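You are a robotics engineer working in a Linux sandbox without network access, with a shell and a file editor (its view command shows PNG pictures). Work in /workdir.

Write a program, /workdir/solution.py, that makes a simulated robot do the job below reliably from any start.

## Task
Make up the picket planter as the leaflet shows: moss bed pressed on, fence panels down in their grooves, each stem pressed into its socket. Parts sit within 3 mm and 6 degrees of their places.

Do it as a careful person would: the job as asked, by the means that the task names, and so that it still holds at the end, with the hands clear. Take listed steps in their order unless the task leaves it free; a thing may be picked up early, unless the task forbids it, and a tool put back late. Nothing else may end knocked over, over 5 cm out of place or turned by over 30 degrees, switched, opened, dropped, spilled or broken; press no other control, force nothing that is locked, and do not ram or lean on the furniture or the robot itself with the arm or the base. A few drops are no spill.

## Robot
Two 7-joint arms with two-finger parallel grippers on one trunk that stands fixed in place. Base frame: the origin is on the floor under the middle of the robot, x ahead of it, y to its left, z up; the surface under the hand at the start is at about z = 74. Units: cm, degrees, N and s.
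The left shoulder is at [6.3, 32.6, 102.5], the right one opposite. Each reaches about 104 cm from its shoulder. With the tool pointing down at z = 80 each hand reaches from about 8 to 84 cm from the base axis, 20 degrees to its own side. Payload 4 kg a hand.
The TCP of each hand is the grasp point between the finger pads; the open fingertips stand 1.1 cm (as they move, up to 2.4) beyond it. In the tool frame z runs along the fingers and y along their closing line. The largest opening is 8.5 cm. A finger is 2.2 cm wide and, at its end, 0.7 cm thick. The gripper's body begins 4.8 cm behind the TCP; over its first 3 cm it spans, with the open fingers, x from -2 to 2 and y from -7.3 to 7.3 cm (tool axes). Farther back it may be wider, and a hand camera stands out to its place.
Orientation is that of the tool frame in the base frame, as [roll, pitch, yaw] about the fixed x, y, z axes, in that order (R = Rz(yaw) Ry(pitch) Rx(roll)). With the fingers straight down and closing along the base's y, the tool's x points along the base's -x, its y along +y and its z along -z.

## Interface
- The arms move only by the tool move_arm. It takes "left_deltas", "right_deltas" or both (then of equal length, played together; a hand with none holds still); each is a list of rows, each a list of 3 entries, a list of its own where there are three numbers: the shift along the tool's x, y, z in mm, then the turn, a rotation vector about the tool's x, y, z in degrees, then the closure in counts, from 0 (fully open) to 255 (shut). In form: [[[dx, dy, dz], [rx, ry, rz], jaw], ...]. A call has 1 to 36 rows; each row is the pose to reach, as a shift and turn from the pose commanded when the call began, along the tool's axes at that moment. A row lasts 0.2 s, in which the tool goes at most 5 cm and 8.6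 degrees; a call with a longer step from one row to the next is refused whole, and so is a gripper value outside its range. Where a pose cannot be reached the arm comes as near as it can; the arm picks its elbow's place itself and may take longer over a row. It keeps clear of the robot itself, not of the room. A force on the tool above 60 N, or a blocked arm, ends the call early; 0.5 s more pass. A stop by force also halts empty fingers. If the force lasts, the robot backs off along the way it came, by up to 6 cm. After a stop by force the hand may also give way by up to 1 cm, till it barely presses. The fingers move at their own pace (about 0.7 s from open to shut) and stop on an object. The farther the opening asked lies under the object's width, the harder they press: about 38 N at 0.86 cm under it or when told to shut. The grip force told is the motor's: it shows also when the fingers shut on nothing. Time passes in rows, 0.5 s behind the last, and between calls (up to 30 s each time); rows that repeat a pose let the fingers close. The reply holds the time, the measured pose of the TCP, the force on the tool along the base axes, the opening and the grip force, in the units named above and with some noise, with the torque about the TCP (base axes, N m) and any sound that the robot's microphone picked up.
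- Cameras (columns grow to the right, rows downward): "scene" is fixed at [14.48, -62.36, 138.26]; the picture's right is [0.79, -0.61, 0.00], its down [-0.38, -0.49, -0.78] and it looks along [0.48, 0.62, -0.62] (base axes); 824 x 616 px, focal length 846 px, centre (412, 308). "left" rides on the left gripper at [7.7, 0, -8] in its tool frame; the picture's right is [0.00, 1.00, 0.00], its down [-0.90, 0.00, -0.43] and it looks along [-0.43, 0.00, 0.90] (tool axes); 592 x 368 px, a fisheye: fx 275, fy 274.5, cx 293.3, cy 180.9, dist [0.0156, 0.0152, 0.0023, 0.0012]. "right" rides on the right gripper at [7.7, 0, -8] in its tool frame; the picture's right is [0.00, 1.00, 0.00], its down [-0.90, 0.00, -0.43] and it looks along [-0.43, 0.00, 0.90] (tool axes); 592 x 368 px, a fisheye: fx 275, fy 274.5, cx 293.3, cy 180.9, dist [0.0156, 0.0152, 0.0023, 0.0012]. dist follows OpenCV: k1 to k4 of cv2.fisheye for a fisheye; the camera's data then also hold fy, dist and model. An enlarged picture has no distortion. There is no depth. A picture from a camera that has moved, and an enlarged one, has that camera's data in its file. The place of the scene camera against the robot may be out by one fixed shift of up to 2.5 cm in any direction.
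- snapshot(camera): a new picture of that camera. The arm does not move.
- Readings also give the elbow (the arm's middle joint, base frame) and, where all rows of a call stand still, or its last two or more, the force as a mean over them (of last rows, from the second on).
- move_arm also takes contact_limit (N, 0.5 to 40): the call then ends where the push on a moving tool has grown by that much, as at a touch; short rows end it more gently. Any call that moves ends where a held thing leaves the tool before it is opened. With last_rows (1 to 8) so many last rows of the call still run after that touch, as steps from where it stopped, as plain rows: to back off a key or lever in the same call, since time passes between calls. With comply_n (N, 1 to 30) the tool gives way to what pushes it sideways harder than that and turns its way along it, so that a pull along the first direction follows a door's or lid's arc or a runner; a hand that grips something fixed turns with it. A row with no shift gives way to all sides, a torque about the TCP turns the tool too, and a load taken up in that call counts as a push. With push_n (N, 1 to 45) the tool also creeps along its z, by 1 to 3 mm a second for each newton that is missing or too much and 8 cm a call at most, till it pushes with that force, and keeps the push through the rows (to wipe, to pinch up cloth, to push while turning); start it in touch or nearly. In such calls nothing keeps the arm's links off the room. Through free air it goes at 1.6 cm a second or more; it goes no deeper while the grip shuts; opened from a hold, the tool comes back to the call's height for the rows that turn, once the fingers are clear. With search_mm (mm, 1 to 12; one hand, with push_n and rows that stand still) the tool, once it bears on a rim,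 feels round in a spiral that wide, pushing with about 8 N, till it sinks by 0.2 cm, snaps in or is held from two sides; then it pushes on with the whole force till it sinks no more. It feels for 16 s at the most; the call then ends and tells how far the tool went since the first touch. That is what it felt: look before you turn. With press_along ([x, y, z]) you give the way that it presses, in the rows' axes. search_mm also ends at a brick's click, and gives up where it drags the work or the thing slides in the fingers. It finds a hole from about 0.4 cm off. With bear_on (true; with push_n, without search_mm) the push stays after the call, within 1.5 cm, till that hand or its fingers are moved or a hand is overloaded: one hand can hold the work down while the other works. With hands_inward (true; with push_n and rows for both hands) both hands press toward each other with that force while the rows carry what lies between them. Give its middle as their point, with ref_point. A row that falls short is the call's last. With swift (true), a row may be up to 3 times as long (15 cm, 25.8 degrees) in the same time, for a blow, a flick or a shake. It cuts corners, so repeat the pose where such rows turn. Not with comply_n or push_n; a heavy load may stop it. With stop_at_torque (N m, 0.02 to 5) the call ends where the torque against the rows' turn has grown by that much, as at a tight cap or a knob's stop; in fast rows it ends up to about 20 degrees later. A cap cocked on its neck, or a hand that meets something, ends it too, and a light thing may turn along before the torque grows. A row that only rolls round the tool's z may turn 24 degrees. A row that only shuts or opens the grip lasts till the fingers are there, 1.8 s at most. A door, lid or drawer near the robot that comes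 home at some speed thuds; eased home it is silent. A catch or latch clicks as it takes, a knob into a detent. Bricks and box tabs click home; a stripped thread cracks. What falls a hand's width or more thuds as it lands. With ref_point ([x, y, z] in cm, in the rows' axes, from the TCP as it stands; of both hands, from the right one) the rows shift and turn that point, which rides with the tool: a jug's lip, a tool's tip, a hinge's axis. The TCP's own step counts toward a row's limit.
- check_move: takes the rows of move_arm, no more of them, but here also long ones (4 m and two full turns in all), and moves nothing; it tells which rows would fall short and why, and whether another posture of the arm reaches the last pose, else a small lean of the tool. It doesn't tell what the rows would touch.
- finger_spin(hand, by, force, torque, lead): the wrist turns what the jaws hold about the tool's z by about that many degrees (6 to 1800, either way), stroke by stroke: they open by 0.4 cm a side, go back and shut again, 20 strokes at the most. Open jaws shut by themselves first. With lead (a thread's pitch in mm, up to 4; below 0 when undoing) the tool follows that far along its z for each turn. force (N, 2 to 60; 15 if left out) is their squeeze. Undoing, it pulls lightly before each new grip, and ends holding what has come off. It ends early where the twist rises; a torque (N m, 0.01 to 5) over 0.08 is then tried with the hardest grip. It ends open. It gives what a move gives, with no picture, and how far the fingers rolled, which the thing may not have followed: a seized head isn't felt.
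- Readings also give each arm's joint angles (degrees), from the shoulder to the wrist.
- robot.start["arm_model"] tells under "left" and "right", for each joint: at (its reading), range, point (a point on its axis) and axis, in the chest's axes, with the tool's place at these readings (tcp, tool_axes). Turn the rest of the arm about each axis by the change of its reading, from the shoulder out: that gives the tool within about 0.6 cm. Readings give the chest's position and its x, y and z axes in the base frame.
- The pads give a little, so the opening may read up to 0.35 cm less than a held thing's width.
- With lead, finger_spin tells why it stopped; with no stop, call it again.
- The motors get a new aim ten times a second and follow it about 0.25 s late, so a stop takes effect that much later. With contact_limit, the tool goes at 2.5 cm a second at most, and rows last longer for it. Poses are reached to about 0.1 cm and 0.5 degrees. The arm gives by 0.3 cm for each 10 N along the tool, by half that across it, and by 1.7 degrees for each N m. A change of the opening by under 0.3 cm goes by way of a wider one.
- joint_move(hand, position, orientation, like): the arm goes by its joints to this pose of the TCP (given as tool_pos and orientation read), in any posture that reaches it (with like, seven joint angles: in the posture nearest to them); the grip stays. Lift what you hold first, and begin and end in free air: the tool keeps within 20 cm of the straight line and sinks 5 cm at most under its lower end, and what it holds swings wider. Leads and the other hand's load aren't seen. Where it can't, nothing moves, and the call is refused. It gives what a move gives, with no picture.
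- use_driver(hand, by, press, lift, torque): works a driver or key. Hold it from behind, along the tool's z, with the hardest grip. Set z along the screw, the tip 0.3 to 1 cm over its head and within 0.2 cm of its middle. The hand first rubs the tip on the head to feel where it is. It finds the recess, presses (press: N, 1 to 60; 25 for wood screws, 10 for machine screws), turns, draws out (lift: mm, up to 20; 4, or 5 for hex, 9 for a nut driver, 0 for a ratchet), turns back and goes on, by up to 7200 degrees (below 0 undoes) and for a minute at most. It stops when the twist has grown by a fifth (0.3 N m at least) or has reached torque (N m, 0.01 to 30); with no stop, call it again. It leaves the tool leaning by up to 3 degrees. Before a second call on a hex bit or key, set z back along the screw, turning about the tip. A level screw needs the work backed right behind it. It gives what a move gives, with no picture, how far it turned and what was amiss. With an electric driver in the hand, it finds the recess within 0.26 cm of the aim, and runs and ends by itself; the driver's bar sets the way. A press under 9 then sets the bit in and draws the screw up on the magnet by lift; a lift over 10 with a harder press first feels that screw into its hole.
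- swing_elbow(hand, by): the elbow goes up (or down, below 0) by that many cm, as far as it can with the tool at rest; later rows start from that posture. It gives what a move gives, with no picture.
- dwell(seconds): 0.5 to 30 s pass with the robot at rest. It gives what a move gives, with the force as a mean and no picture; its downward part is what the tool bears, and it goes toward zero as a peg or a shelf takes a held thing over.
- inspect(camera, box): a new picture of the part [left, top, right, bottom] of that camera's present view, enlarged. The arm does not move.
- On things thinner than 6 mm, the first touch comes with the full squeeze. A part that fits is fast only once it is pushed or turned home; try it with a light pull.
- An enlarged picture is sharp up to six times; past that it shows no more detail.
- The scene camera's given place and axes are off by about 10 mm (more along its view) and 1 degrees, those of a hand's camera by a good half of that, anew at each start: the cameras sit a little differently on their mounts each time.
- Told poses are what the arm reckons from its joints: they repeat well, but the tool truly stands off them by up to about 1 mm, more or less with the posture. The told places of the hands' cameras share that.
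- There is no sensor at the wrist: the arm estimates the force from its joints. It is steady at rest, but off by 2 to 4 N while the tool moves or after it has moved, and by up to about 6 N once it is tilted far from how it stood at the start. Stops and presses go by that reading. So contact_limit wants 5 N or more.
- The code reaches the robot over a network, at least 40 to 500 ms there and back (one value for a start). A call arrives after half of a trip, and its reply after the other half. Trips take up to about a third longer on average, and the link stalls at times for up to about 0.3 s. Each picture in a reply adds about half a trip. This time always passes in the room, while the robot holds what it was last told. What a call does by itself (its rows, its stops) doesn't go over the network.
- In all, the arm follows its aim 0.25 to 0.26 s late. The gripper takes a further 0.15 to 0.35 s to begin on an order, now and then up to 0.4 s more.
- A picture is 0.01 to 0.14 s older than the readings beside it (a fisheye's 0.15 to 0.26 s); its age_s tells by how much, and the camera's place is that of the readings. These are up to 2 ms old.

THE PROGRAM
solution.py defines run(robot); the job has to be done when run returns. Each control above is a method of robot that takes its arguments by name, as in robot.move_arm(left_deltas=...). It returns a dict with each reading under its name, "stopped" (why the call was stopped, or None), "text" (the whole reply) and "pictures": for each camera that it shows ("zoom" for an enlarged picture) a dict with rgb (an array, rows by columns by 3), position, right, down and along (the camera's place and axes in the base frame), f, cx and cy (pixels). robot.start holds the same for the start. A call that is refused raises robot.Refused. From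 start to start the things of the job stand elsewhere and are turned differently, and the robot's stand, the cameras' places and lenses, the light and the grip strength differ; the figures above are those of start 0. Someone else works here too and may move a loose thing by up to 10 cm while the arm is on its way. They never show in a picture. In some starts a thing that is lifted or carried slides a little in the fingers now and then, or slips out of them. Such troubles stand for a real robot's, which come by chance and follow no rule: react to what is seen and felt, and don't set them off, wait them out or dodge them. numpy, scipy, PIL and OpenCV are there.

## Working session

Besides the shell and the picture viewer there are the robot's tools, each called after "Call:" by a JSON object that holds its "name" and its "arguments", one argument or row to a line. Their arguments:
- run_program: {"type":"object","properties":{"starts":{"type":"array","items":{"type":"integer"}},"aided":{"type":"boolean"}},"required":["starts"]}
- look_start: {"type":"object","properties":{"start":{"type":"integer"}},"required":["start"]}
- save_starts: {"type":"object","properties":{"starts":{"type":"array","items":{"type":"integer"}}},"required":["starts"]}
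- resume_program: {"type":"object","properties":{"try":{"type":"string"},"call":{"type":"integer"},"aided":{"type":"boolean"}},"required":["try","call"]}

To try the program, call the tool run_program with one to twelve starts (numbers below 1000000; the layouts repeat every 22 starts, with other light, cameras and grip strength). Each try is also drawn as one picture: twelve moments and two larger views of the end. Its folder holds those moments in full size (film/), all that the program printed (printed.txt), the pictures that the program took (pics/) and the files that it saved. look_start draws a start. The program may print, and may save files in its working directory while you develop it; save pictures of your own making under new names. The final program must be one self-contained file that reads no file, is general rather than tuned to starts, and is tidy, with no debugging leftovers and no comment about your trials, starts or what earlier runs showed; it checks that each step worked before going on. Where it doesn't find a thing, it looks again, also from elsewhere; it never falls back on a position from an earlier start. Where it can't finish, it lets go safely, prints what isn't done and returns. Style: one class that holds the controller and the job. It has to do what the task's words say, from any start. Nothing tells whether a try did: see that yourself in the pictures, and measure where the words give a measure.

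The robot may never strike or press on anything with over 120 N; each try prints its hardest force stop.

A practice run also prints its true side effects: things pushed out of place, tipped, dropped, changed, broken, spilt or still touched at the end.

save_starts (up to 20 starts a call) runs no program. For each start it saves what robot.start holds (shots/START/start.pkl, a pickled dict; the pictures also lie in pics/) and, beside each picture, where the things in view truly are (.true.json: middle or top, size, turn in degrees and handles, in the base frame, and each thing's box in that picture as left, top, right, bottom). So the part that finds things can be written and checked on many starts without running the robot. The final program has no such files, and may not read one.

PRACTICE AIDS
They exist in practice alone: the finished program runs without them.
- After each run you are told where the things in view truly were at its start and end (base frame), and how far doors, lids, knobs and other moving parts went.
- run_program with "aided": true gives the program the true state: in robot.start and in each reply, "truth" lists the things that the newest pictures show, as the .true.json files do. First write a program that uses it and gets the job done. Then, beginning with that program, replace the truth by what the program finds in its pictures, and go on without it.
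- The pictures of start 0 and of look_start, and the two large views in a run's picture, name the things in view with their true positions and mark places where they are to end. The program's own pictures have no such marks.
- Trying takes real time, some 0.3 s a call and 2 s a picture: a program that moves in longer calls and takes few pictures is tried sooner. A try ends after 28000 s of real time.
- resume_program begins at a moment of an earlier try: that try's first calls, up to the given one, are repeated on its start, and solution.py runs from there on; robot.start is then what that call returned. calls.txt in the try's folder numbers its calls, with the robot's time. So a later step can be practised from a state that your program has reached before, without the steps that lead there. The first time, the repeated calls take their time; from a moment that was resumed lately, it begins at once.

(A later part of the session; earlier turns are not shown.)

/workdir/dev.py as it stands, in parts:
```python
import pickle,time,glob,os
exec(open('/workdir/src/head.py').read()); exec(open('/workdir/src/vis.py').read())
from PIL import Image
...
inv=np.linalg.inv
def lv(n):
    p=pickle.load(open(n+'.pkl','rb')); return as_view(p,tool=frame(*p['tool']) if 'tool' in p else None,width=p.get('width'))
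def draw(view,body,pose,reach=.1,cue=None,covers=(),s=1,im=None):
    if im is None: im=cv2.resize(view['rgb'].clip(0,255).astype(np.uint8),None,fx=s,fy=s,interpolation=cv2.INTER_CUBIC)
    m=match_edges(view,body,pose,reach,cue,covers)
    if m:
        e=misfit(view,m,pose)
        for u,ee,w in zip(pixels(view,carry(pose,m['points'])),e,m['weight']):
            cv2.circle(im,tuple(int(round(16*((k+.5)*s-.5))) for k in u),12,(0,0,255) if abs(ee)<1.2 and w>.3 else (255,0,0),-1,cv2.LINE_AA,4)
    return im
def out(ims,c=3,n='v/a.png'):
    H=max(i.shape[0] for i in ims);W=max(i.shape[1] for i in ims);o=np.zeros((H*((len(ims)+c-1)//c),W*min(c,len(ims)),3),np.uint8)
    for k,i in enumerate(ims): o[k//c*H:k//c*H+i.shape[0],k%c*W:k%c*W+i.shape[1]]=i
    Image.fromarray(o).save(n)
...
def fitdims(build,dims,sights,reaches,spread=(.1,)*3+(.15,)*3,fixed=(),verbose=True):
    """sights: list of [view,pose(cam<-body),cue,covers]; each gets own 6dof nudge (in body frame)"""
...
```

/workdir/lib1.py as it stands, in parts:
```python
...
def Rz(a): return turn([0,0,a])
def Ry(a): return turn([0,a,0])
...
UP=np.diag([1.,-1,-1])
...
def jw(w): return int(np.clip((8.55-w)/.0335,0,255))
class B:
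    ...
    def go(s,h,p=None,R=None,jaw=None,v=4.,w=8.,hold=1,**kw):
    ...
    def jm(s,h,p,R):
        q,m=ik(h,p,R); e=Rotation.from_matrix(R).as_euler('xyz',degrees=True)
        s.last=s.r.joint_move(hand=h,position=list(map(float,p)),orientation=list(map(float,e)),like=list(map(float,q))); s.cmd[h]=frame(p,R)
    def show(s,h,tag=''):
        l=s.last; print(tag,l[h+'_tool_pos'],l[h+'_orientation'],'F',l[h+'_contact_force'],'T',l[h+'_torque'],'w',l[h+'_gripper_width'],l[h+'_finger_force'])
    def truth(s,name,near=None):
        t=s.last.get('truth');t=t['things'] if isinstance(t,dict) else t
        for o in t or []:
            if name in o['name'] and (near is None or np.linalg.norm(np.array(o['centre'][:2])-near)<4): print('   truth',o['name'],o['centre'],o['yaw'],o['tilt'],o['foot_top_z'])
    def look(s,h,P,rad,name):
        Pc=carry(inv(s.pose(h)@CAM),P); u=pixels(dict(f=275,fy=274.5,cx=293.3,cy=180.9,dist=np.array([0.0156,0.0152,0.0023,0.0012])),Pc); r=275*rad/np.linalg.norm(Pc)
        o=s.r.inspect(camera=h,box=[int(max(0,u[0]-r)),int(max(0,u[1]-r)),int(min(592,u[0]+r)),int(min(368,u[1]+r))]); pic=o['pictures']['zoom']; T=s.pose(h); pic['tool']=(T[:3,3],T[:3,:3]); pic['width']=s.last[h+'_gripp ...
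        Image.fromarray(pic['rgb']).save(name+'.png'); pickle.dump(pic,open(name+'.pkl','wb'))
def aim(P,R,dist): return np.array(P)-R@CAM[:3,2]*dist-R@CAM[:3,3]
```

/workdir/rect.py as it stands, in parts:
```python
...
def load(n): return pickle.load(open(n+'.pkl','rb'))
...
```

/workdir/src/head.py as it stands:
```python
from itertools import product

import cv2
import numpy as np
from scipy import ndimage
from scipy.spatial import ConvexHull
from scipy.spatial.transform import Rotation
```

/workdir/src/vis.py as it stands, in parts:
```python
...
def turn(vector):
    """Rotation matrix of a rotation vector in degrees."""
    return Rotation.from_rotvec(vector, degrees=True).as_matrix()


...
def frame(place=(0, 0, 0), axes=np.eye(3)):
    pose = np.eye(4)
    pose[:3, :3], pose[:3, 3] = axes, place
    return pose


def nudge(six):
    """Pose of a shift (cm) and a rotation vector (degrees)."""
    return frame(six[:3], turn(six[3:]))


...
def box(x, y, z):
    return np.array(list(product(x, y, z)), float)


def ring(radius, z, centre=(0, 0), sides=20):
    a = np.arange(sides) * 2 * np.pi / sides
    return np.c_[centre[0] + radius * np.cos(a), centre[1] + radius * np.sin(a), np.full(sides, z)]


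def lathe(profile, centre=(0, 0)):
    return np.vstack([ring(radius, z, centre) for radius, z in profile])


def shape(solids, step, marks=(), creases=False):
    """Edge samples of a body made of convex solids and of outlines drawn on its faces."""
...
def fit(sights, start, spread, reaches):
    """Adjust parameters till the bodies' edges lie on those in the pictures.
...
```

View /workdir/v/a.png

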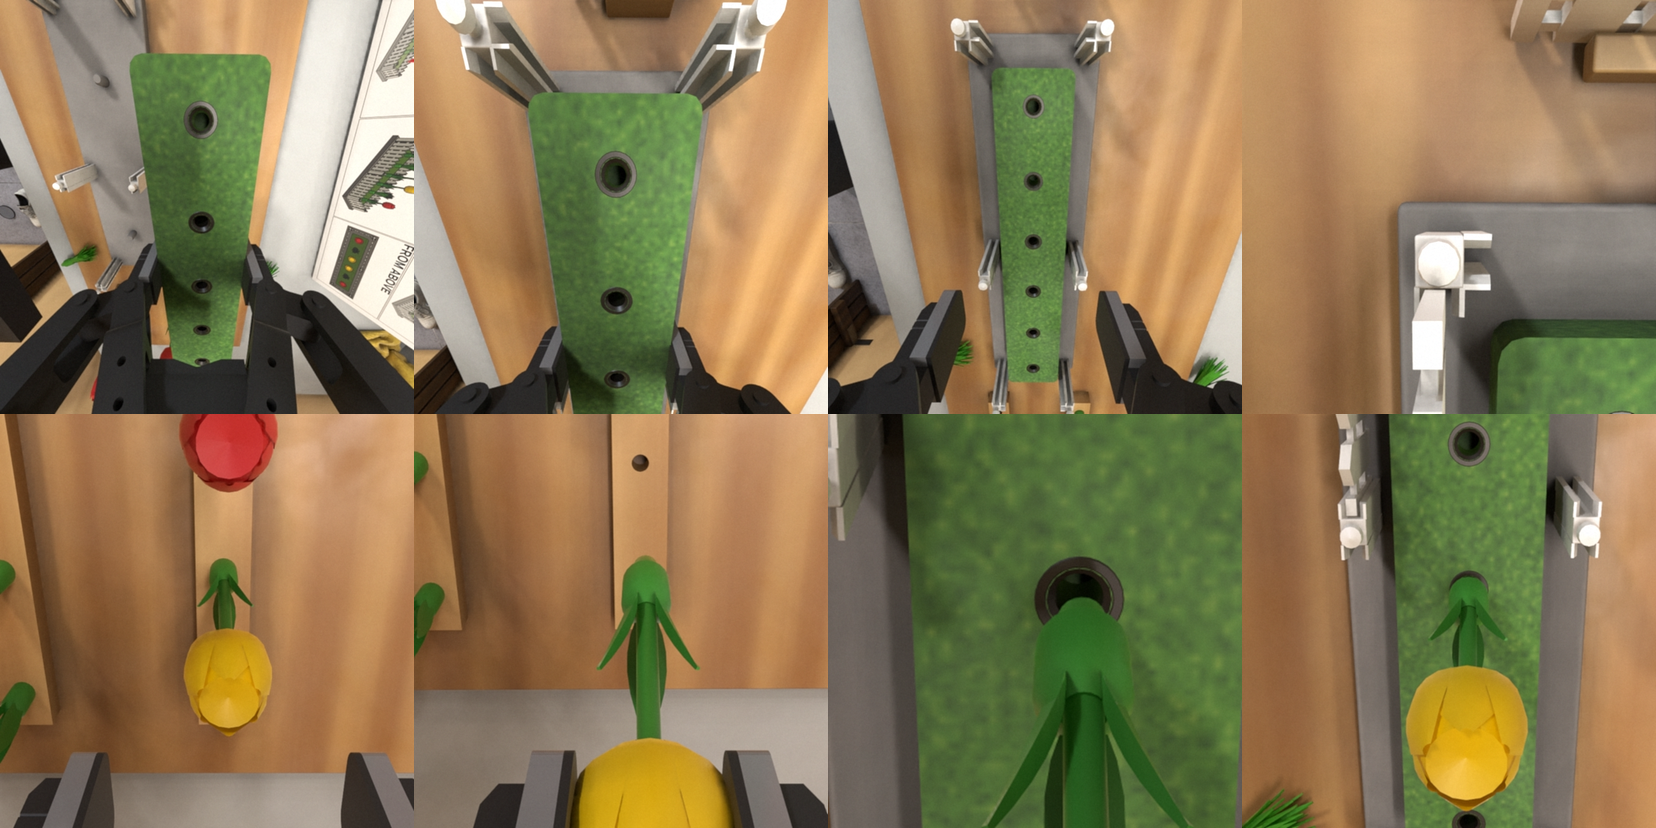

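```bash
cd /workdir; cat > src/parts.py <<'E'
# ---------------------------------------------------------------- the kit's parts (cm)

BOARD_THICKNESS = 1.2
PLATE = 1.6
POST_X, POST_Y, POST_TOP = 3.6, 15.2, 6.6
BED_HEIGHT, PEG_Y = 3.4, 9.4
SOCKETS = 4.7 * (np.arange(6) - 2.5)
PANEL_HEIGHT = 5.8
PIN = 1.4
PANELS = {"long panel": (14.3, 8), "short panel": (6.3, 3)}
STEMS = {"yellow tulip": 13.8, "red tulip": 12.6, "grass tuft": 9.9}


def slab(half_x, half_y, low, high, radius, bevel=0.0):
    """Corner points of a block with rounded upright edges."""
    corners = box((radius - half_x, half_x - radius), (radius - half_y, half_y - radius), (0,))
    profile = [(radius - bevel, low), (radius, low + bevel), (radius, high - bevel), (radius - bevel, high)]
    return np.vstack([ring(r, z, corner, 12) for corner in corners for r, z in profile])


def base_solids():
    solids = [slab(4.6, 16.2, 0, PLATE, 0.2, 0.1)]
    for x, y in product((-POST_X, POST_X), (-POST_Y, 0, POST_Y)):
        span = (y - (0.85 if y >= 0 else 0.42), y + (0.85 if y <= 0 else 0.42))
        solids.append(box((x - 0.42, x + 0.42), span, (PLATE, POST_TOP)))
        if y:
            solids.append(box((x - np.sign(x) * 0.85, x), (y - 0.42, y + 0.42), (PLATE, POST_TOP)))
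        solids.append(lathe([(0.26, 6.9), (0.36, 7.25), (0.32, 7.55)], (x, y), 10))
    return solids + [lathe([(0.5, PLATE), (0.5, 2.6), (0.3, 3.0)], (0, y), 12) for y in (-PEG_Y, PEG_Y)]


def panel_solids(length, pickets):
    half, faces = length / 2, (-0.15, 0.15)
    pitch = 1.2 + (length - 1 - 1.2 * pickets) / (pickets + 1)
    outlines = [[(x - 0.6, 0), (x + 0.6, 0), (x - 0.6, 5), (x + 0.6, 5), (x, PANEL_HEIGHT)]
                for x in pitch * (np.arange(pickets) - (pickets - 1) / 2)]
    for side in (-1, 1):
        stile = [(0.5, 0), (0.2, 0), (0, 0.3), (0, 4.8), (0.5, 4.8)]
        outlines.append([(side * (half - inward), z) for inward, z in stile])
    solids = [np.array([(x, y, z) for x, z in outline for y in faces]) for outline in outlines]
    return solids + [box((0.4 - half, half - 0.4), (-0.1, 0.1), (z, z + 0.8)) for z in (0.9, 3.4)]
E
sed -i 's/^def lathe(profile, centre=(0, 0)):/def lathe(profile, centre=(0, 0), sides=20):/; s/ring(radius, z, centre) for radius, z in profile/ring(radius, z, centre, sides) for radius, z in profile/' src/vis.py
sed -i "s#exec(open('/workdir/src/vis.py').read())#exec(open('/workdir/src/vis.py').read()); exec(open('/workdir/src/parts.py').read())#" dev.py
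cat >> dev.py <<'E'
CAM=frame([7.7,0,-8],np.array([[0,1,0],[-.9023,0,-.4311],[-.4311,0,.9023]]).T); CAM[:3,:3]=Rotation.from_matrix(CAM[:3,:3]).as_matrix()
def grey(c): return 300*c[...,2]/(c[...,0]+c[...,2]+10)
def green(c): return 300*(c[...,1]-np.maximum(c[...,0],c[...,2]))/(c.sum(-1)/3+20)*.5
def pads(y0,y1,z0,z1,x=1.1):
    o=[]
    for s in (1,-1):
        q=np.array([[x,s*y0,z0],[x,s*y1,z0],[x,s*y1,z1],[x,s*y0,z1]]); o.append((q[::s],X))
    return shape([],.1,marks=o)
E
cat > cmp.py <<'E'
from dev import *
B=shape(base_solids(),.4); PA={'shut':pads(.095,.568,-1.365,2.053),'open':pads(4.441,4.95,-2.668,.759)}
MT={}
for st in (0,2,13):
  C=np.load(f'runs/006_start{st}/C.npy');C[2]=75.2
  for h in ('left','right'):
    x0=np.load(f'runs/006_start{st}/{h}_x.npy');V=[lv(f'runs/006_start{st}/{h}_{k}') for k in range(8)]
    for mode in ('told','tool','tool+pad'):
        pl=lambda v:(lambda x:inv((v['told'] if mode=='told' else v['tool']@CAM)@nudge(x[:6]))@frame(C)@nudge(np.r_[x[6:9],0,0,x[9]]))
        S=[(v,B,pl(v),None,[]) for v in V]
        if 'pad' in mode: S+=[(lv(f'runs/006_start{st}/{h}_{k}'),PA[k],lambda x:inv(CAM@nudge(x[:6])),None,[]) for k in PA]
        x,sh=fit(S,x0,[.5]*3+[.6]*3+[1]*4,[.2,.15,.1,.1])
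        E=[fit([(v,B,lambda y:pl(v)(x)@nudge(np.r_[y[:2],0,0,0,y[2]]),None,[])],np.zeros(3),[1,1,1],[.15,.1,.1])[0] for v in V]
        print(st,h,mode.ljust(9),x,np.std(E,0),sh.mean().round(2))
    MT[st,h]=CAM@nudge(x[:6])
pickle.dump(MT,open('MT.pkl','wb'))
E
python3 cmp.py
```

```text
0 left told      [ 0.237 -0.538  0.008  0.019  0.021 -0.499 -0.003  0.01  -0.027  0.221] [0.011 0.026 0.103] 0.7
0 left tool      [ 0.237 -0.489 -0.012  0.128 -0.018 -0.407  0.035  0.043  0.018  0.111] [0.018 0.026 0.123] 0.73
0 left tool+pad  [ 0.252 -0.503 -0.003  0.114 -0.045 -0.378  0.033  0.039  0.007  0.072] [0.017 0.025 0.108] 0.77
0 right told      [-0.291 -0.268  0.483 -0.783 -0.585  0.143  0.036  0.048  0.036  0.148] [0.018 0.04  0.092] 0.73
0 right tool      [-0.326 -0.282  0.535 -0.721 -0.541  0.154  0.079  0.133 -0.078  0.116] [0.018 0.037 0.092] 0.73
0 right tool+pad  [-0.298 -0.234  0.486 -0.653 -0.557  0.057  0.069  0.135 -0.048  0.215] [0.02  0.042 0.147] 0.75
2 left told      [ 0.447 -0.201 -0.005 -0.247  0.097  0.105  0.039 -0.101 -0.005 -0.024] [0.024 0.028 0.061] 0.69
2 left tool      [ 0.412 -0.248  0.053 -0.218  0.168  0.105  0.031 -0.034 -0.056 -0.017] [0.022 0.026 0.063] 0.69
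2 left tool+pad  [ 0.38  -0.172 -0.022 -0.132  0.208  0.092  0.028 -0.04  -0.001  0.02 ] [0.022 0.034 0.069] 0.72
2 right told      [-0.019 -0.137 -1.42   0.621 -0.154 -0.274  0.077  0.069  0.047  0.15 ] [0.015 0.034 0.067] 0.74
2 right tool      [-0.013 -0.17  -1.431  0.598 -0.171 -0.119  0.068  0.115 -0.009  0.   ] [0.027 0.017 0.08 ] 0.75
2 right tool+pad  [-0.022 -0.112 -1.42   0.699 -0.137 -0.24   0.049  0.116 -0.003  0.13 ] [0.02  0.019 0.089] 0.78
13 left told      [-0.085 -0.185 -0.565  0.539  0.022  0.303  0.092  0.027  0.05  -0.002] [0.017 0.024 0.059] 0.73
13 left tool      [-0.093 -0.166 -0.532  0.633  0.04   0.199  0.041  0.01   0.044  0.048] [0.024 0.029 0.059] 0.74
13 left tool+pad  [-0.096 -0.195 -0.547  0.58   0.049  0.183  0.047  0.005  0.047  0.06 ] [0.026 0.03  0.056] 0.78
13 right told      [-0.339 -0.237  0.724 -0.171  0.577  0.37   0.075  0.127  0.049  0.184] [0.017 0.036 0.087] 0.76
13 right tool      [-0.299 -0.307  0.761 -0.224  0.461  0.536  0.053  0.082 -0.074 -0.035] [0.016 0.03  0.07 ] 0.76
13 right tool+pad  [-0.292 -0.281  0.7   -0.224  0.5    0.306  0.031  0.094 -0.029  0.201] [0.017 0.04  0.064] 0.77
```

```bash
cd /workdir; cat > fitparts.py <<'E'
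from dev import *
MT=pickle.load(open('MT.pkl','rb'))
def cam(v,st,h): return inv(v['tool']@MT[st,h])
def bed(W=2.5,L=13.8,r=.5,b=.05,sr=.65,pitch=4.7,sz=3.4):
    return shape([slab(W,L,0,3.4,r,b)],.3,marks=[(ring(sr,sz,(0,y),24),Z) for y in pitch*(np.arange(6)-2.5)])
ims=[]
S=[]
for n,P in (('bed0',frame([62.58,-5.82,75.2],turn([0,0,1.17]))),('bed3',frame([52,0,76.8])),('pan1',frame([52,0,76.8]))):
    v=lv('runs/007_start0/'+n);S.append([v,cam(v,0,'left')@P,None,[]])
for k in (0,1,3,4):
    v=lv(f'runs/006_start0/right_{k}');S.append([v,cam(v,0,'right')@frame([62.58,-5.82,75.2],turn([0,0,1.17])),None,[]])
d,xs=fitdims(bed,dict(W=2.5,L=13.8,r=.5,b=.05,sr=.65,pitch=4.7,sz=3.4),S,[.3,.2,.1,.1,.08],fixed=('b',));print(xs[:3])
ims.append(draw(S[1][0],bed(**d),S[1][1]@nudge(xs[1])))
def tuft(pr=.35,cr=.65,ct=3.1,ct2=3.4,cr2=.45,br=.4,tr=1.4,pc=.2):
    return shape([lathe([(pr-.12,0),(pr,pc),(pr,1.4)]),lathe([(cr,1.4),(cr,ct),(cr2,ct2)]),lathe([(br,ct2),(br+.15,5)])],.1)
S=[]
for n in ('right_4','right_5','right_2','right_3','left_3','left_4'):
    v=lv('runs/006_start13/'+n); S.append([v,cam(v,13,n[:-2]),green,[]])
T=frame([55.1,-14.7,76.3],turn([0,0,3])@turn([0,83,0]))@frame([0,0,-4.95]); B=tuft()
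x,sh=fit([(v,B,(lambda x,c=c:c@T@nudge(x)),green,[]) for v,c,_,_ in S],np.zeros(6),[1,1,1,5,5,.01],[.5,.3,.2,.1]);print(x,sh,T@nudge(x))
for s in S: s[1]=s[1]@T@nudge(x)
d,xs=fitdims(tuft,dict(pr=.35,cr=.65,ct=3.1,ct2=3.4,cr2=.45,br=.4,pc=.2),S,[.15,.1,.1,.08],spread=(.05,.05,.05,.3,.3,.01))
ims.append(draw(S[1][0],tuft(**d),S[1][1]@nudge(xs[1]),s=3)[:592,1000:1592])
v=lv('runs/003_start0/s_tulip')
def tul(L=12.6,sr=.25,h0=3.3,r1=.95,h1=2.8,r2=1.28,h2=1.8,r3=1.15,h3=.7,r4=.85,cr=.65,ct=3.1):
    return shape([lathe([(.23,0),(.35,.2),(.35,1.4)]),lathe([(cr,1.4),(cr,ct),(.45,ct+.3)]),lathe([(sr,5),(sr,L-h0)]),lathe([(.4,L-h0),(r1,L-h1),(r2,L-h2),(r3,L-h3),(r4,L-.1)])],.1)
P=frame([47.5,-31,75.4]);P2=frame([47.5,-37.5,75.4]);B=tul();B2=tul(13.8)
x,sh=fit([(v,B,lambda x:inv(v['told']@nudge(x))@P,None,[]),(v,B2,lambda x:inv(v['told']@nudge(x))@P2,None,[])],np.zeros(6),[1,1,1,1,1,1],[1.5,1,.5,.3,.2,.1]);print(x,sh)
im=draw(v,B,inv(v['told']@nudge(x))@P);ims.append(draw(v,B2,inv(v['told']@nudge(x))@P2,im=im)[:592,130:722])
out(ims)
E
python3 fitparts.py
```

```text
{'W': 2.511, 'L': 13.822, 'r': 0.533, 'b': 0.05, 'sr': 0.661, 'pitch': 4.703, 'sz': 3.397} share 0.94
[[ 0.03   0.053  0.102 -0.094  0.008 -0.395]
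 [ 0.012  0.026  0.06   0.002  0.001 -0.051]
 [ 0.081  0.022 -0.084  0.021 -0.096  0.134]]
[ 0.02   0.037  0.049 -0.263 -1.366  0.   ] [0.743 0.716 0.543 0.684 0.587 0.684] [[  0.145  -0.057   0.988  50.243]
 [  0.008   0.998   0.056 -14.917]
 [ -0.989  -0.001   0.145  75.683]
 [  0.      0.      0.      1.   ]]
{'pr': 0.335, 'cr': 0.606, 'ct': 2.751, 'ct2': 3.818, 'cr2': 0.43, 'br': 0.496, 'pc': 0.23} share 0.93
[ 0.124 -0.706 -1.998 -1.254 -0.307 -4.195] [0.169 0.075]
```

View /workdir/v/a.png

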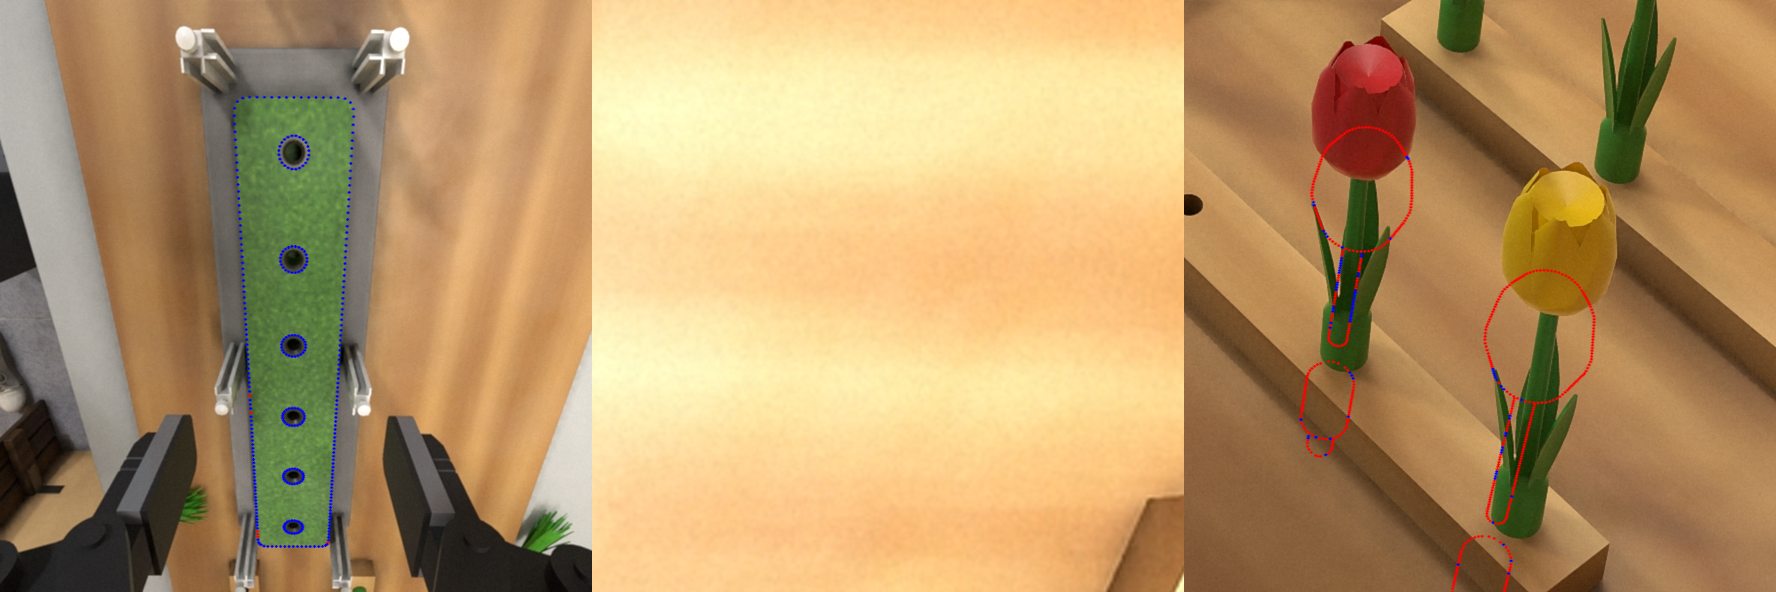

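```bash
cd /workdir; cat > t.py <<'E'
from dev import *
MT=pickle.load(open('MT.pkl','rb'))
B=shape([slab(2.5,13.8,0,3.4,.5,.05)],.3,marks=[(ring(.65,3.4,(0,y),24),Z) for y in SOCKETS])
S=[]
for n in ('right_4','right_2','right_1','right_0'):
    v=lv('runs/006_start13/'+n); S.append((v,B,lambda x,c=inv(v['tool']@MT[13,'right']):c@frame([31.1+x[0],-11+x[1],75.2],turn([0,0,-4+x[2]])),green,[]))
print(fit(S,np.zeros(3),[1,1,2],[.4,.2,.1]))
E
python3 t.py
cat > ex6.py <<'E'
def run(robot):
    b=B(robot); L,H='left','right'
    b.jm(L,[35,50,112],UP); b.jm(H,[40,-15,105],UP)
    R=Rz(90-4.2)@UP; G=np.array([31.14,-10.9,78.3])+Rz(-4.2)@[0,-3.6,0]
    b.go(H,G+[0,0,12],R,jaw=jw(6.5)); b.go(H,G,v=1.5); b.go(H,jaw=255,hold=3); b.go(H,G+[0,0,12],v=1.5)
    T=np.array([42.03,-9.92-3.6,78.3+1.6]);b.go(H,T+[0,0,10],Rz(90)@UP,v=2); b.go(H,T+[0,0,2],v=1.5,hold=3);b.go(H,T-[0,0,.3],v=.3,hold=3);b.show(H,'bed');b.go(H,T)
    b.go(H,jaw=jw(6)); b.go(H,T+[0,0,22])
    for n,P in (('tr',[48,-34.5,81.7]),('ty',[48,-41,82.3])):
        R=Rz(0)@Ry(-45)@UP; b.jm(H,aim(P,R,30),R) if 0 else None
    R=Rz(-70)@Ry(-50)@UP
    for n,P in (('tr',[48,-34.5,82.2]),('ty',[37.5,-47.5,82.8])):
        b.go(H,[42,-20,104]);b.go(H,aim(P,R,27),R,hold=2); b.look(H,P,6.5,n)
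    b.go(H,[42,-20,104]);b.go(H,[50,-15,100],UP)
    tip=np.array([50.24,-14.92,75.68]); a=np.array([.988,.056,.145]); az=3.2
    b.go(H,[50,-15,88],Rz(az+180-360)@UP if 0 else Rz(az)@UP,hold=2); b.look(H,tip+5*a,5.5,'tf0')
    for s in (2.0,4.5,6,7.5,9):
        P=tip+s*a; G=np.array([P[0],P[1],75.2+2.55]); b.go(H,G+[0,0,3],jaw=jw(4.5)); b.go(H,G,v=1); b.go(H,jaw=200,hold=3); b.go(H,jaw=255,hold=3); b.show(H,s); b.go(H,jaw=jw(4.5),hold=3); b.go(H,G+[0,0,3])
    b.go(H,[50,-15,88],hold=2); b.look(H,tip+5*a,5.5,'tf1'); b.truth('tuft',(55,-15))
E
cat src/head.py src/vis.py lib1.py ex6.py > solution.py
```

```text
(array([-0.051,  0.063, -0.109]), array([0.721, 0.795, 0.785, 0.745]))
```

Call:
{"name": "run_program", "arguments": {
  "starts": [13],
  "aided": true
}}

```text
start 13: the program ran to its end; ended at 107 s after 54 calls; force stops 0; side effects: none; picture: runs/008_start13/film.png
truly, at the start (base frame, cm): long fence panel middle [43.0, 30.5, 78.1], turned 0.0 degrees; long fence panel middle [43.0, 26.3, 78.1], turned 0.0 degrees; long fence panel middle [43.0, 22.1, 78.1], turned 0.0 degrees; long fence panel middle [43.0, 17.9, 78.1], turned 0.0 degrees; short fence panel middle [43.0, 13.7, 78.1], turned 0.0 degrees; short fence panel middle [43.0, 9.5, 78.1], turned 0.0 degrees; moss bed middle [31.1, -11.0, 76.9], turned -94.0 degrees; red tulip middle [48.0, -34.5, 81.7], turned -90.0 degrees; grass tuft middle [31.4, -39.0, 76.1], turned 50.0 degrees; yellow tulip middle [48.0, -41.0, 82.3], turned -90.0 degrees; yellow tulip middle [37.5, -47.5, 82.3], turned -90.0 degrees; grass tuft middle [55.1, -14.7, 76.3], turned 93.0 degrees; red tulip middle [37.5, -41.0, 81.7], turned -90.0 degrees; planter base middle [42.0,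 -10.0, 79.0], turned -90.0 degrees; planter kit board middle [46.0, -10.0, 75.4], turned -90.0 degrees; planter leaflet middle [75.1, -1.7, 87.3], turned -94.0 degrees
truly, at the end (base frame, cm): long fence panel middle [43.0, 30.5, 78.1], turned 0.0 degrees; long fence panel middle [43.0, 26.3, 78.1], turned 0.0 degrees; long fence panel middle [43.0, 22.1, 78.1], turned 0.0 degrees; long fence panel middle [43.0, 17.9, 78.1], turned 0.0 degrees; short fence panel middle [43.0, 13.7, 78.1], turned 0.0 degrees; short fence panel middle [43.0, 9.5, 78.1], turned 0.0 degrees; moss bed middle [42.0, -10.0, 78.5], turned -90.0 degrees; red tulip middle [48.0, -34.5, 81.7], turned -90.0 degrees; grass tuft middle [31.4, -39.0, 76.1], turned 50.0 degrees; yellow tulip middle [48.0, -41.0, 82.3], turned -90.0 degrees; yellow tulip middle [37.5, -47.5, 82.3], turned -90.0 degrees; grass tuft middle [55.1, -14.7, 76.3], turned 93.0 degrees; red tulip middle [37.5, -41.0, 81.7], turned -90.0 degrees; planter kit board middle [46.0, -10.0, 75.4], turned -90.0 degrees; planter base middle [42.0, -10.0, 79.0], turned -90.0 degrees; planter leaflet middle [75.1, -1.7, 87.3], turned -94.0 degrees
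    ['heard: snap']
bed [41.98, -13.52, 79.89] [179.6, 0.0, 90.0] F [-1.1, -1.7, 6.5] T [0.18, -0.13, 0.11] w 5.0 31.1
2.0 [52.2, -14.85, 77.74] [-179.8, -0.2, 3.3] F [1.3, -0.3, 1.2] T [0.29, 0.22, -0.01] w 1.27 30.7
4.5 [54.68, -14.66, 77.73] [-179.9, 0.0, 3.3] F [0.7, -1.0, 0.2] T [0.2, 0.12, 0.1] w 1.96 29.2
6 [56.18, -14.59, 77.78] [-179.9, 0.0, 3.3] F [2.0, 0.6, 0.7] T [0.07, 0.32, 0.04] w 2.6 30.1
7.5 [57.6, -14.5, 77.71] [-179.9, 0.1, 3.3] F [-0.1, -0.9, 0.9] T [0.28, -0.01, 0.14] w 3.08 31.0
9 [59.13, -14.46, 77.77] [-179.9, 0.1, 3.3] F [-0.3, -0.1, 1.1] T [0.02, -0.06, 0.01] w 3.08 30.6
   truth grass tuft [55.1, -14.7, 76.3] 93.0 83 [74.2, 78.3]
```

```bash
cd /workdir; ls; ls runs; cat src/head.py src/vis.py src/parts.py
```

```text
MT.pkl
PS.pkl
cal1.py
cmp.py
dev.py
ex1.py
ex2.py
ex3.py
ex4.py
ex5.py
ex6.py
fitbase.py
fitbase2.py
fitpad.py
fitpad2.py
fitparts.py
kin.py
lib0.py
lib1.py
mont.py
pics
rect.py
runs
shots
solution.py
src
start0
t.py
tab.py
v
003_start0
004_start0
005_start0
006_start0
006_start13
006_start2
007_start0
008_start13
from itertools import product

import cv2
import numpy as np
from scipy import ndimage
from scipy.spatial import ConvexHull
from scipy.spatial.transform import Rotation

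# ---------------------------------------------------------------- geometry

X, Y, Z = np.eye(3)


def unit(v):
    return v / (np.linalg.norm(v, axis=-1, keepdims=True) + 1e-12)


def turn(vector):
    """Rotation matrix of a rotation vector in degrees."""
    return Rotation.from_rotvec(vector, degrees=True).as_matrix()


def turn_of(matrix):
    return Rotation.from_matrix(matrix).as_rotvec(degrees=True)


def frame(place=(0, 0, 0), axes=np.eye(3)):
    pose = np.eye(4)
    pose[:3, :3], pose[:3, 3] = axes, place
    return pose


def nudge(six):
    """Pose of a shift (cm) and a rotation vector (degrees)."""
    return frame(six[:3], turn(six[3:]))


def carry(pose, points):
    return np.asarray(points, float) @ pose[:3, :3].T + pose[:3, 3]


def box(x, y, z):
    return np.array(list(product(x, y, z)), float)


def ring(radius, z, centre=(0, 0), sides=20):
    a = np.arange(sides) * 2 * np.pi / sides
    return np.c_[centre[0] + radius * np.cos(a), centre[1] + radius * np.sin(a), np.full(sides, z)]


def lathe(profile, centre=(0, 0), sides=20):
    return np.vstack([ring(radius, z, centre, sides) for radius, z in profile])


def shape(solids, step, marks=(), creases=False):
    """Edge samples of a body made of convex solids and of outlines drawn on its faces."""
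    edges, planes = [], []
    for owner, points in enumerate(solids):
        hull = ConvexHull(points)
        normals = hull.equations[:, :3]
        planes.append(np.unique(hull.equations.round(5), axis=0))
        for i, k in product(range(len(normals)), range(3)):
            j = hull.neighbors[i, k]
            bend = normals[i] @ normals[j]
            if j > i and bend < 0.9999:
                a, b = points[np.delete(hull.simplices[i], k)]
                edges.append((a, b, normals[i], normals[j], owner, creases and bend < 0.5))
    for outline, normal in marks:
        for a, b in zip(outline, np.roll(outline, 1, axis=0)):
            out = 0.01 * unit(np.cross(normal, b - a))
            edges.append((a, b, normal + out, normal + out, -1, True))
    rows = []
    for a, b, n1, n2, owner, drawn in edges:
        count = max(1, int(round(np.linalg.norm(b - a) / step)))
        for t in (np.arange(count) + 0.5) / count:
            rows.append((a + t * (b - a), unit(b - a), n1, n2, owner, drawn))
    names = ("points", "tangent", "n1", "n2", "owner", "drawn")
    return dict(zip(names, map(np.array, zip(*rows))), planes=planes, solids=solids)


def hidden(points, eye, planes, margin, owner=None):
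    """Which points have one of the convex solids, grown by margin, between them and the eye."""
    result = np.zeros(len(points), bool)
    for index, faces in enumerate(planes):
        depth = points @ faces[:, :3].T + faces[:, 3] - margin
        rate = (eye - points) @ faces[:, :3].T
        at = -depth / np.where(abs(rate) < 1e-9, 1e-9, rate)
        enter = np.where(rate < 0, at, 0).max(1).clip(0)
        leave = np.where(rate >= 0, at, 1).min(1).clip(None, 1)
        result |= (enter < leave) & (True if owner is None else owner != index)
    return result


# ---------------------------------------------------------------- pictures

def pixels(view, points):
    """Pixel places of points given in the camera's frame."""
    x, y, z = np.moveaxis(points, -1, 0)
    if view["dist"] is None:
        scale = 1 / np.maximum(z, 1e-3)
    else:
        radius = np.hypot(x, y) + 1e-9
        angle = np.arctan2(radius, z)
        scale = angle * np.polyval(np.r_[view["dist"][::-1], 1], angle ** 2) / radius
    return np.stack([view["f"] * x * scale + view["cx"], view["fy"] * y * scale + view["cy"]], -1)


def sample(image, uv):
    uv = uv.astype(np.float32)
    return cv2.remap(image, uv[..., 0], uv[..., 1], cv2.INTER_LINEAR, borderMode=cv2.BORDER_REPLICATE)


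def in_picture(view, uv, border=2):
    size = np.array(view["rgb"].shape[1::-1])
    return ((uv > border) & (uv < size - 1 - border)).all(-1)


def as_view(picture, **more):
    axes = Rotation.from_matrix(np.c_[picture["right"], picture["down"], picture["along"]]).as_matrix()
    return dict(rgb=picture["rgb"].astype(np.float32), told=frame(picture["position"], axes),
                f=picture["f"], fy=picture.get("fy", picture["f"]), cx=picture["cx"], cy=picture["cy"],
                dist=picture.get("dist"), **more)


def match_edges(view, body, pose, reach, cue, covers=()):
    """Pair a body's visible edges with edges in the picture, up to reach (cm) away.

    pose is the body's in the camera's frame. cue turns colours into a value that is high on the
    body; without it any change of colour counts. covers are (pose, body) that may hide it.
    """
    eye = np.linalg.inv(pose)[:3, 3]
    sight = unit(eye - body["points"])
    a, b = (body["n1"] * sight).sum(1), (body["n2"] * sight).sum(1)
    pick = np.flatnonzero((a * b < 0) | (body["drawn"] & (a > 0.2) & (b > 0.2)))
    pick = pick[~hidden(body["points"][pick], eye, body["planes"], 0.02, body["owner"][pick])
                | (body["owner"][pick] < 0)]
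    for place, cover in covers:
        inverse = np.linalg.inv(place)
        points = carry(inverse @ pose, body["points"][pick])
        pick = pick[~hidden(points, inverse[:3, 3], cover["planes"], 0.05)]
    points = body["points"][pick]
    uv = pixels(view, carry(pose, points))
    along = pixels(view, carry(pose, points + 0.01 * body["tangent"][pick])) - uv
    outward = pixels(view, carry(pose, points + 0.01 * (body["n1"] + body["n2"])[pick])) - uv
    per_cm = view["f"] / np.linalg.norm(carry(pose, points), axis=1)
    keep = in_picture(view, uv, 4) & (np.linalg.norm(along, axis=1) > 0.003 * per_cm)
    if keep.sum() < 3:
        return None
    along = unit(along[keep])
    normal = along[:, ::-1] * [1, -1]
    normal *= np.where((normal * outward[keep]).sum(1) < 0, -1, 1)[:, None]
    uv, span = uv[keep], max(3.0, reach * np.median(per_cm[keep]))
    offsets = np.arange(-int(2 * span) - 4, int(2 * span) + 5) / 2
    grid = uv[:, None] + offsets[:, None] * normal[:, None]
    profile = np.mean([sample(view["rgb"], grid + k * along[:, None]) for k in (-1.5, -0.5, 0.5, 1.5)], 0)
    if cue:
        slope = -ndimage.gaussian_filter1d(cue(profile), 2, axis=1, order=1)
    else:
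        slope = np.linalg.norm(ndimage.gaussian_filter1d(profile, 2, axis=1, order=1), axis=2)
    peaks = (slope[:, 1:-1] >= slope[:, :-2]) & (slope[:, 1:-1] > slope[:, 2:]) & (abs(offsets[1:-1]) <= span)
    score = np.where(peaks, slope[:, 1:-1] * np.exp(-(offsets[1:-1] / span) ** 2), 0)
    best, rows = score.argmax(1) + 1, np.arange(len(uv))
    low, top, high = (slope[rows, best + k] for k in (-1, 0, 1))
    found = offsets[best] + 0.25 * (low - high) / np.minimum(low - 2 * top + high, -1e-6)
    weight = np.where(score.max(1) > 0, np.clip(top / 3 - 0.25, 0, 1), 0)
    return dict(points=points[keep], index=pick[keep], normal=normal, weight=weight,
                target=(normal * uv).sum(1) + np.where(weight > 0, found, 0), span=span)


def misfit(view, pairs, pose):
    return (pixels(view, carry(pose, pairs["points"])) * pairs["normal"]).sum(1) - pairs["target"]


def fit(sights, start, spread, reaches):
    """Adjust parameters till the bodies' edges lie on those in the pictures.

    A sight is (view, body, place, cue, covers); place(parameters) is the body's pose in the camera's
    frame. spread is how far each parameter may be from start. Gives the parameters and, for each
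    sight, the share of its edges that agree.
    """
    start, spread = np.asarray(start, float), np.asarray(spread, float)
    now, shares = start.copy(), []
    for reach in reaches:
        found = [match_edges(view, body, place(now), reach, cue, covers) for view, body, place, cue, covers in sights]
        used = [(sight[0], pairs, sight[2]) for sight, pairs in zip(sights, found) if pairs]
        if not used:
            return now, np.zeros(len(sights))

        def errors(values):
            return np.concatenate([misfit(view, pairs, place(values)) for view, pairs, place in used])

        base = errors(now)
        slopes = np.array([(errors(now + 1e-3 * row) - base) / 1e-3 for row in np.diag(spread)]).T
        trust = np.concatenate([pairs["weight"] for _, pairs, _ in used])
        width = np.concatenate([np.full(len(pairs["weight"]), pairs["span"]) for _, pairs, _ in used])
        step = np.zeros(len(now))
        for narrow in (1, 0.5, 0.5, 0.25, 0.25, 0.15, 0.15, 0.15):
            weight = trust / (1 + ((base + slopes @ step) / np.maximum(narrow * width, 0.7)) ** 2) ** 2
            normal = slopes.T @ (weight[:, None] * slopes) + 4 * np.eye(len(now))
            step = np.linalg.solve(normal, -slopes.T @ (weight * base) - 4 * (now - start) / spread)
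        now = now + step * spread
        shares = [np.mean((abs(misfit(sight[0], pairs, sight[2](now))) < max(1.2, 0.3 * pairs["span"]))
                          & (pairs["weight"] > 0.3)) if pairs else 0 for sight, pairs in zip(sights, found)]
    return now, np.array(shares)
# ---------------------------------------------------------------- the kit's parts (cm)

BOARD_THICKNESS = 1.2
PLATE = 1.6
POST_X, POST_Y, POST_TOP = 3.6, 15.2, 6.6
BED_HEIGHT, PEG_Y = 3.4, 9.4
SOCKETS = 4.7 * (np.arange(6) - 2.5)
PANEL_HEIGHT = 5.8
PIN = 1.4
PANELS = {"long panel": (14.3, 8), "short panel": (6.3, 3)}
STEMS = {"yellow tulip": 13.8, "red tulip": 12.6, "grass tuft": 9.9}


def slab(half_x, half_y, low, high, radius, bevel=0.0):
    """Corner points of a block with rounded upright edges."""
    corners = box((radius - half_x, half_x - radius), (radius - half_y, half_y - radius), (0,))
    profile = [(radius - bevel, low), (radius, low + bevel), (radius, high - bevel), (radius - bevel, high)]
    return np.vstack([ring(r, z, corner, 12) for corner in corners for r, z in profile])


def base_solids():
    solids = [slab(4.6, 16.2, 0, PLATE, 0.2, 0.1)]
    for x, y in product((-POST_X, POST_X), (-POST_Y, 0, POST_Y)):
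        span = (y - (0.85 if y >= 0 else 0.42), y + (0.85 if y <= 0 else 0.42))
        solids.append(box((x - 0.42, x + 0.42), span, (PLATE, POST_TOP)))
        if y:
            solids.append(box((x - np.sign(x) * 0.85, x), (y - 0.42, y + 0.42), (PLATE, POST_TOP)))
        solids.append(lathe([(0.26, 6.9), (0.36, 7.25), (0.32, 7.55)], (x, y), 10))
    return solids + [lathe([(0.5, PLATE), (0.5, 2.6), (0.3, 3.0)], (0, y), 12) for y in (-PEG_Y, PEG_Y)]


def panel_solids(length, pickets):
    half, faces = length / 2, (-0.15, 0.15)
    pitch = 1.2 + (length - 1 - 1.2 * pickets) / (pickets + 1)
    outlines = [[(x - 0.6, 0), (x + 0.6, 0), (x - 0.6, 5), (x + 0.6, 5), (x, PANEL_HEIGHT)]
                for x in pitch * (np.arange(pickets) - (pickets - 1) / 2)]
    for side in (-1, 1):
        stile = [(0.5, 0), (0.2, 0), (0, 0.3), (0, 4.8), (0.5, 4.8)]
        outlines.append([(side * (half - inward), z) for inward, z in stile])
    solids = [np.array([(x, y, z) for x, z in outline for y in faces]) for outline in outlines]
    return solids + [box((0.4 - half, half - 0.4), (-0.1, 0.1), (z, z + 0.8)) for z in (0.9, 3.4)]
```

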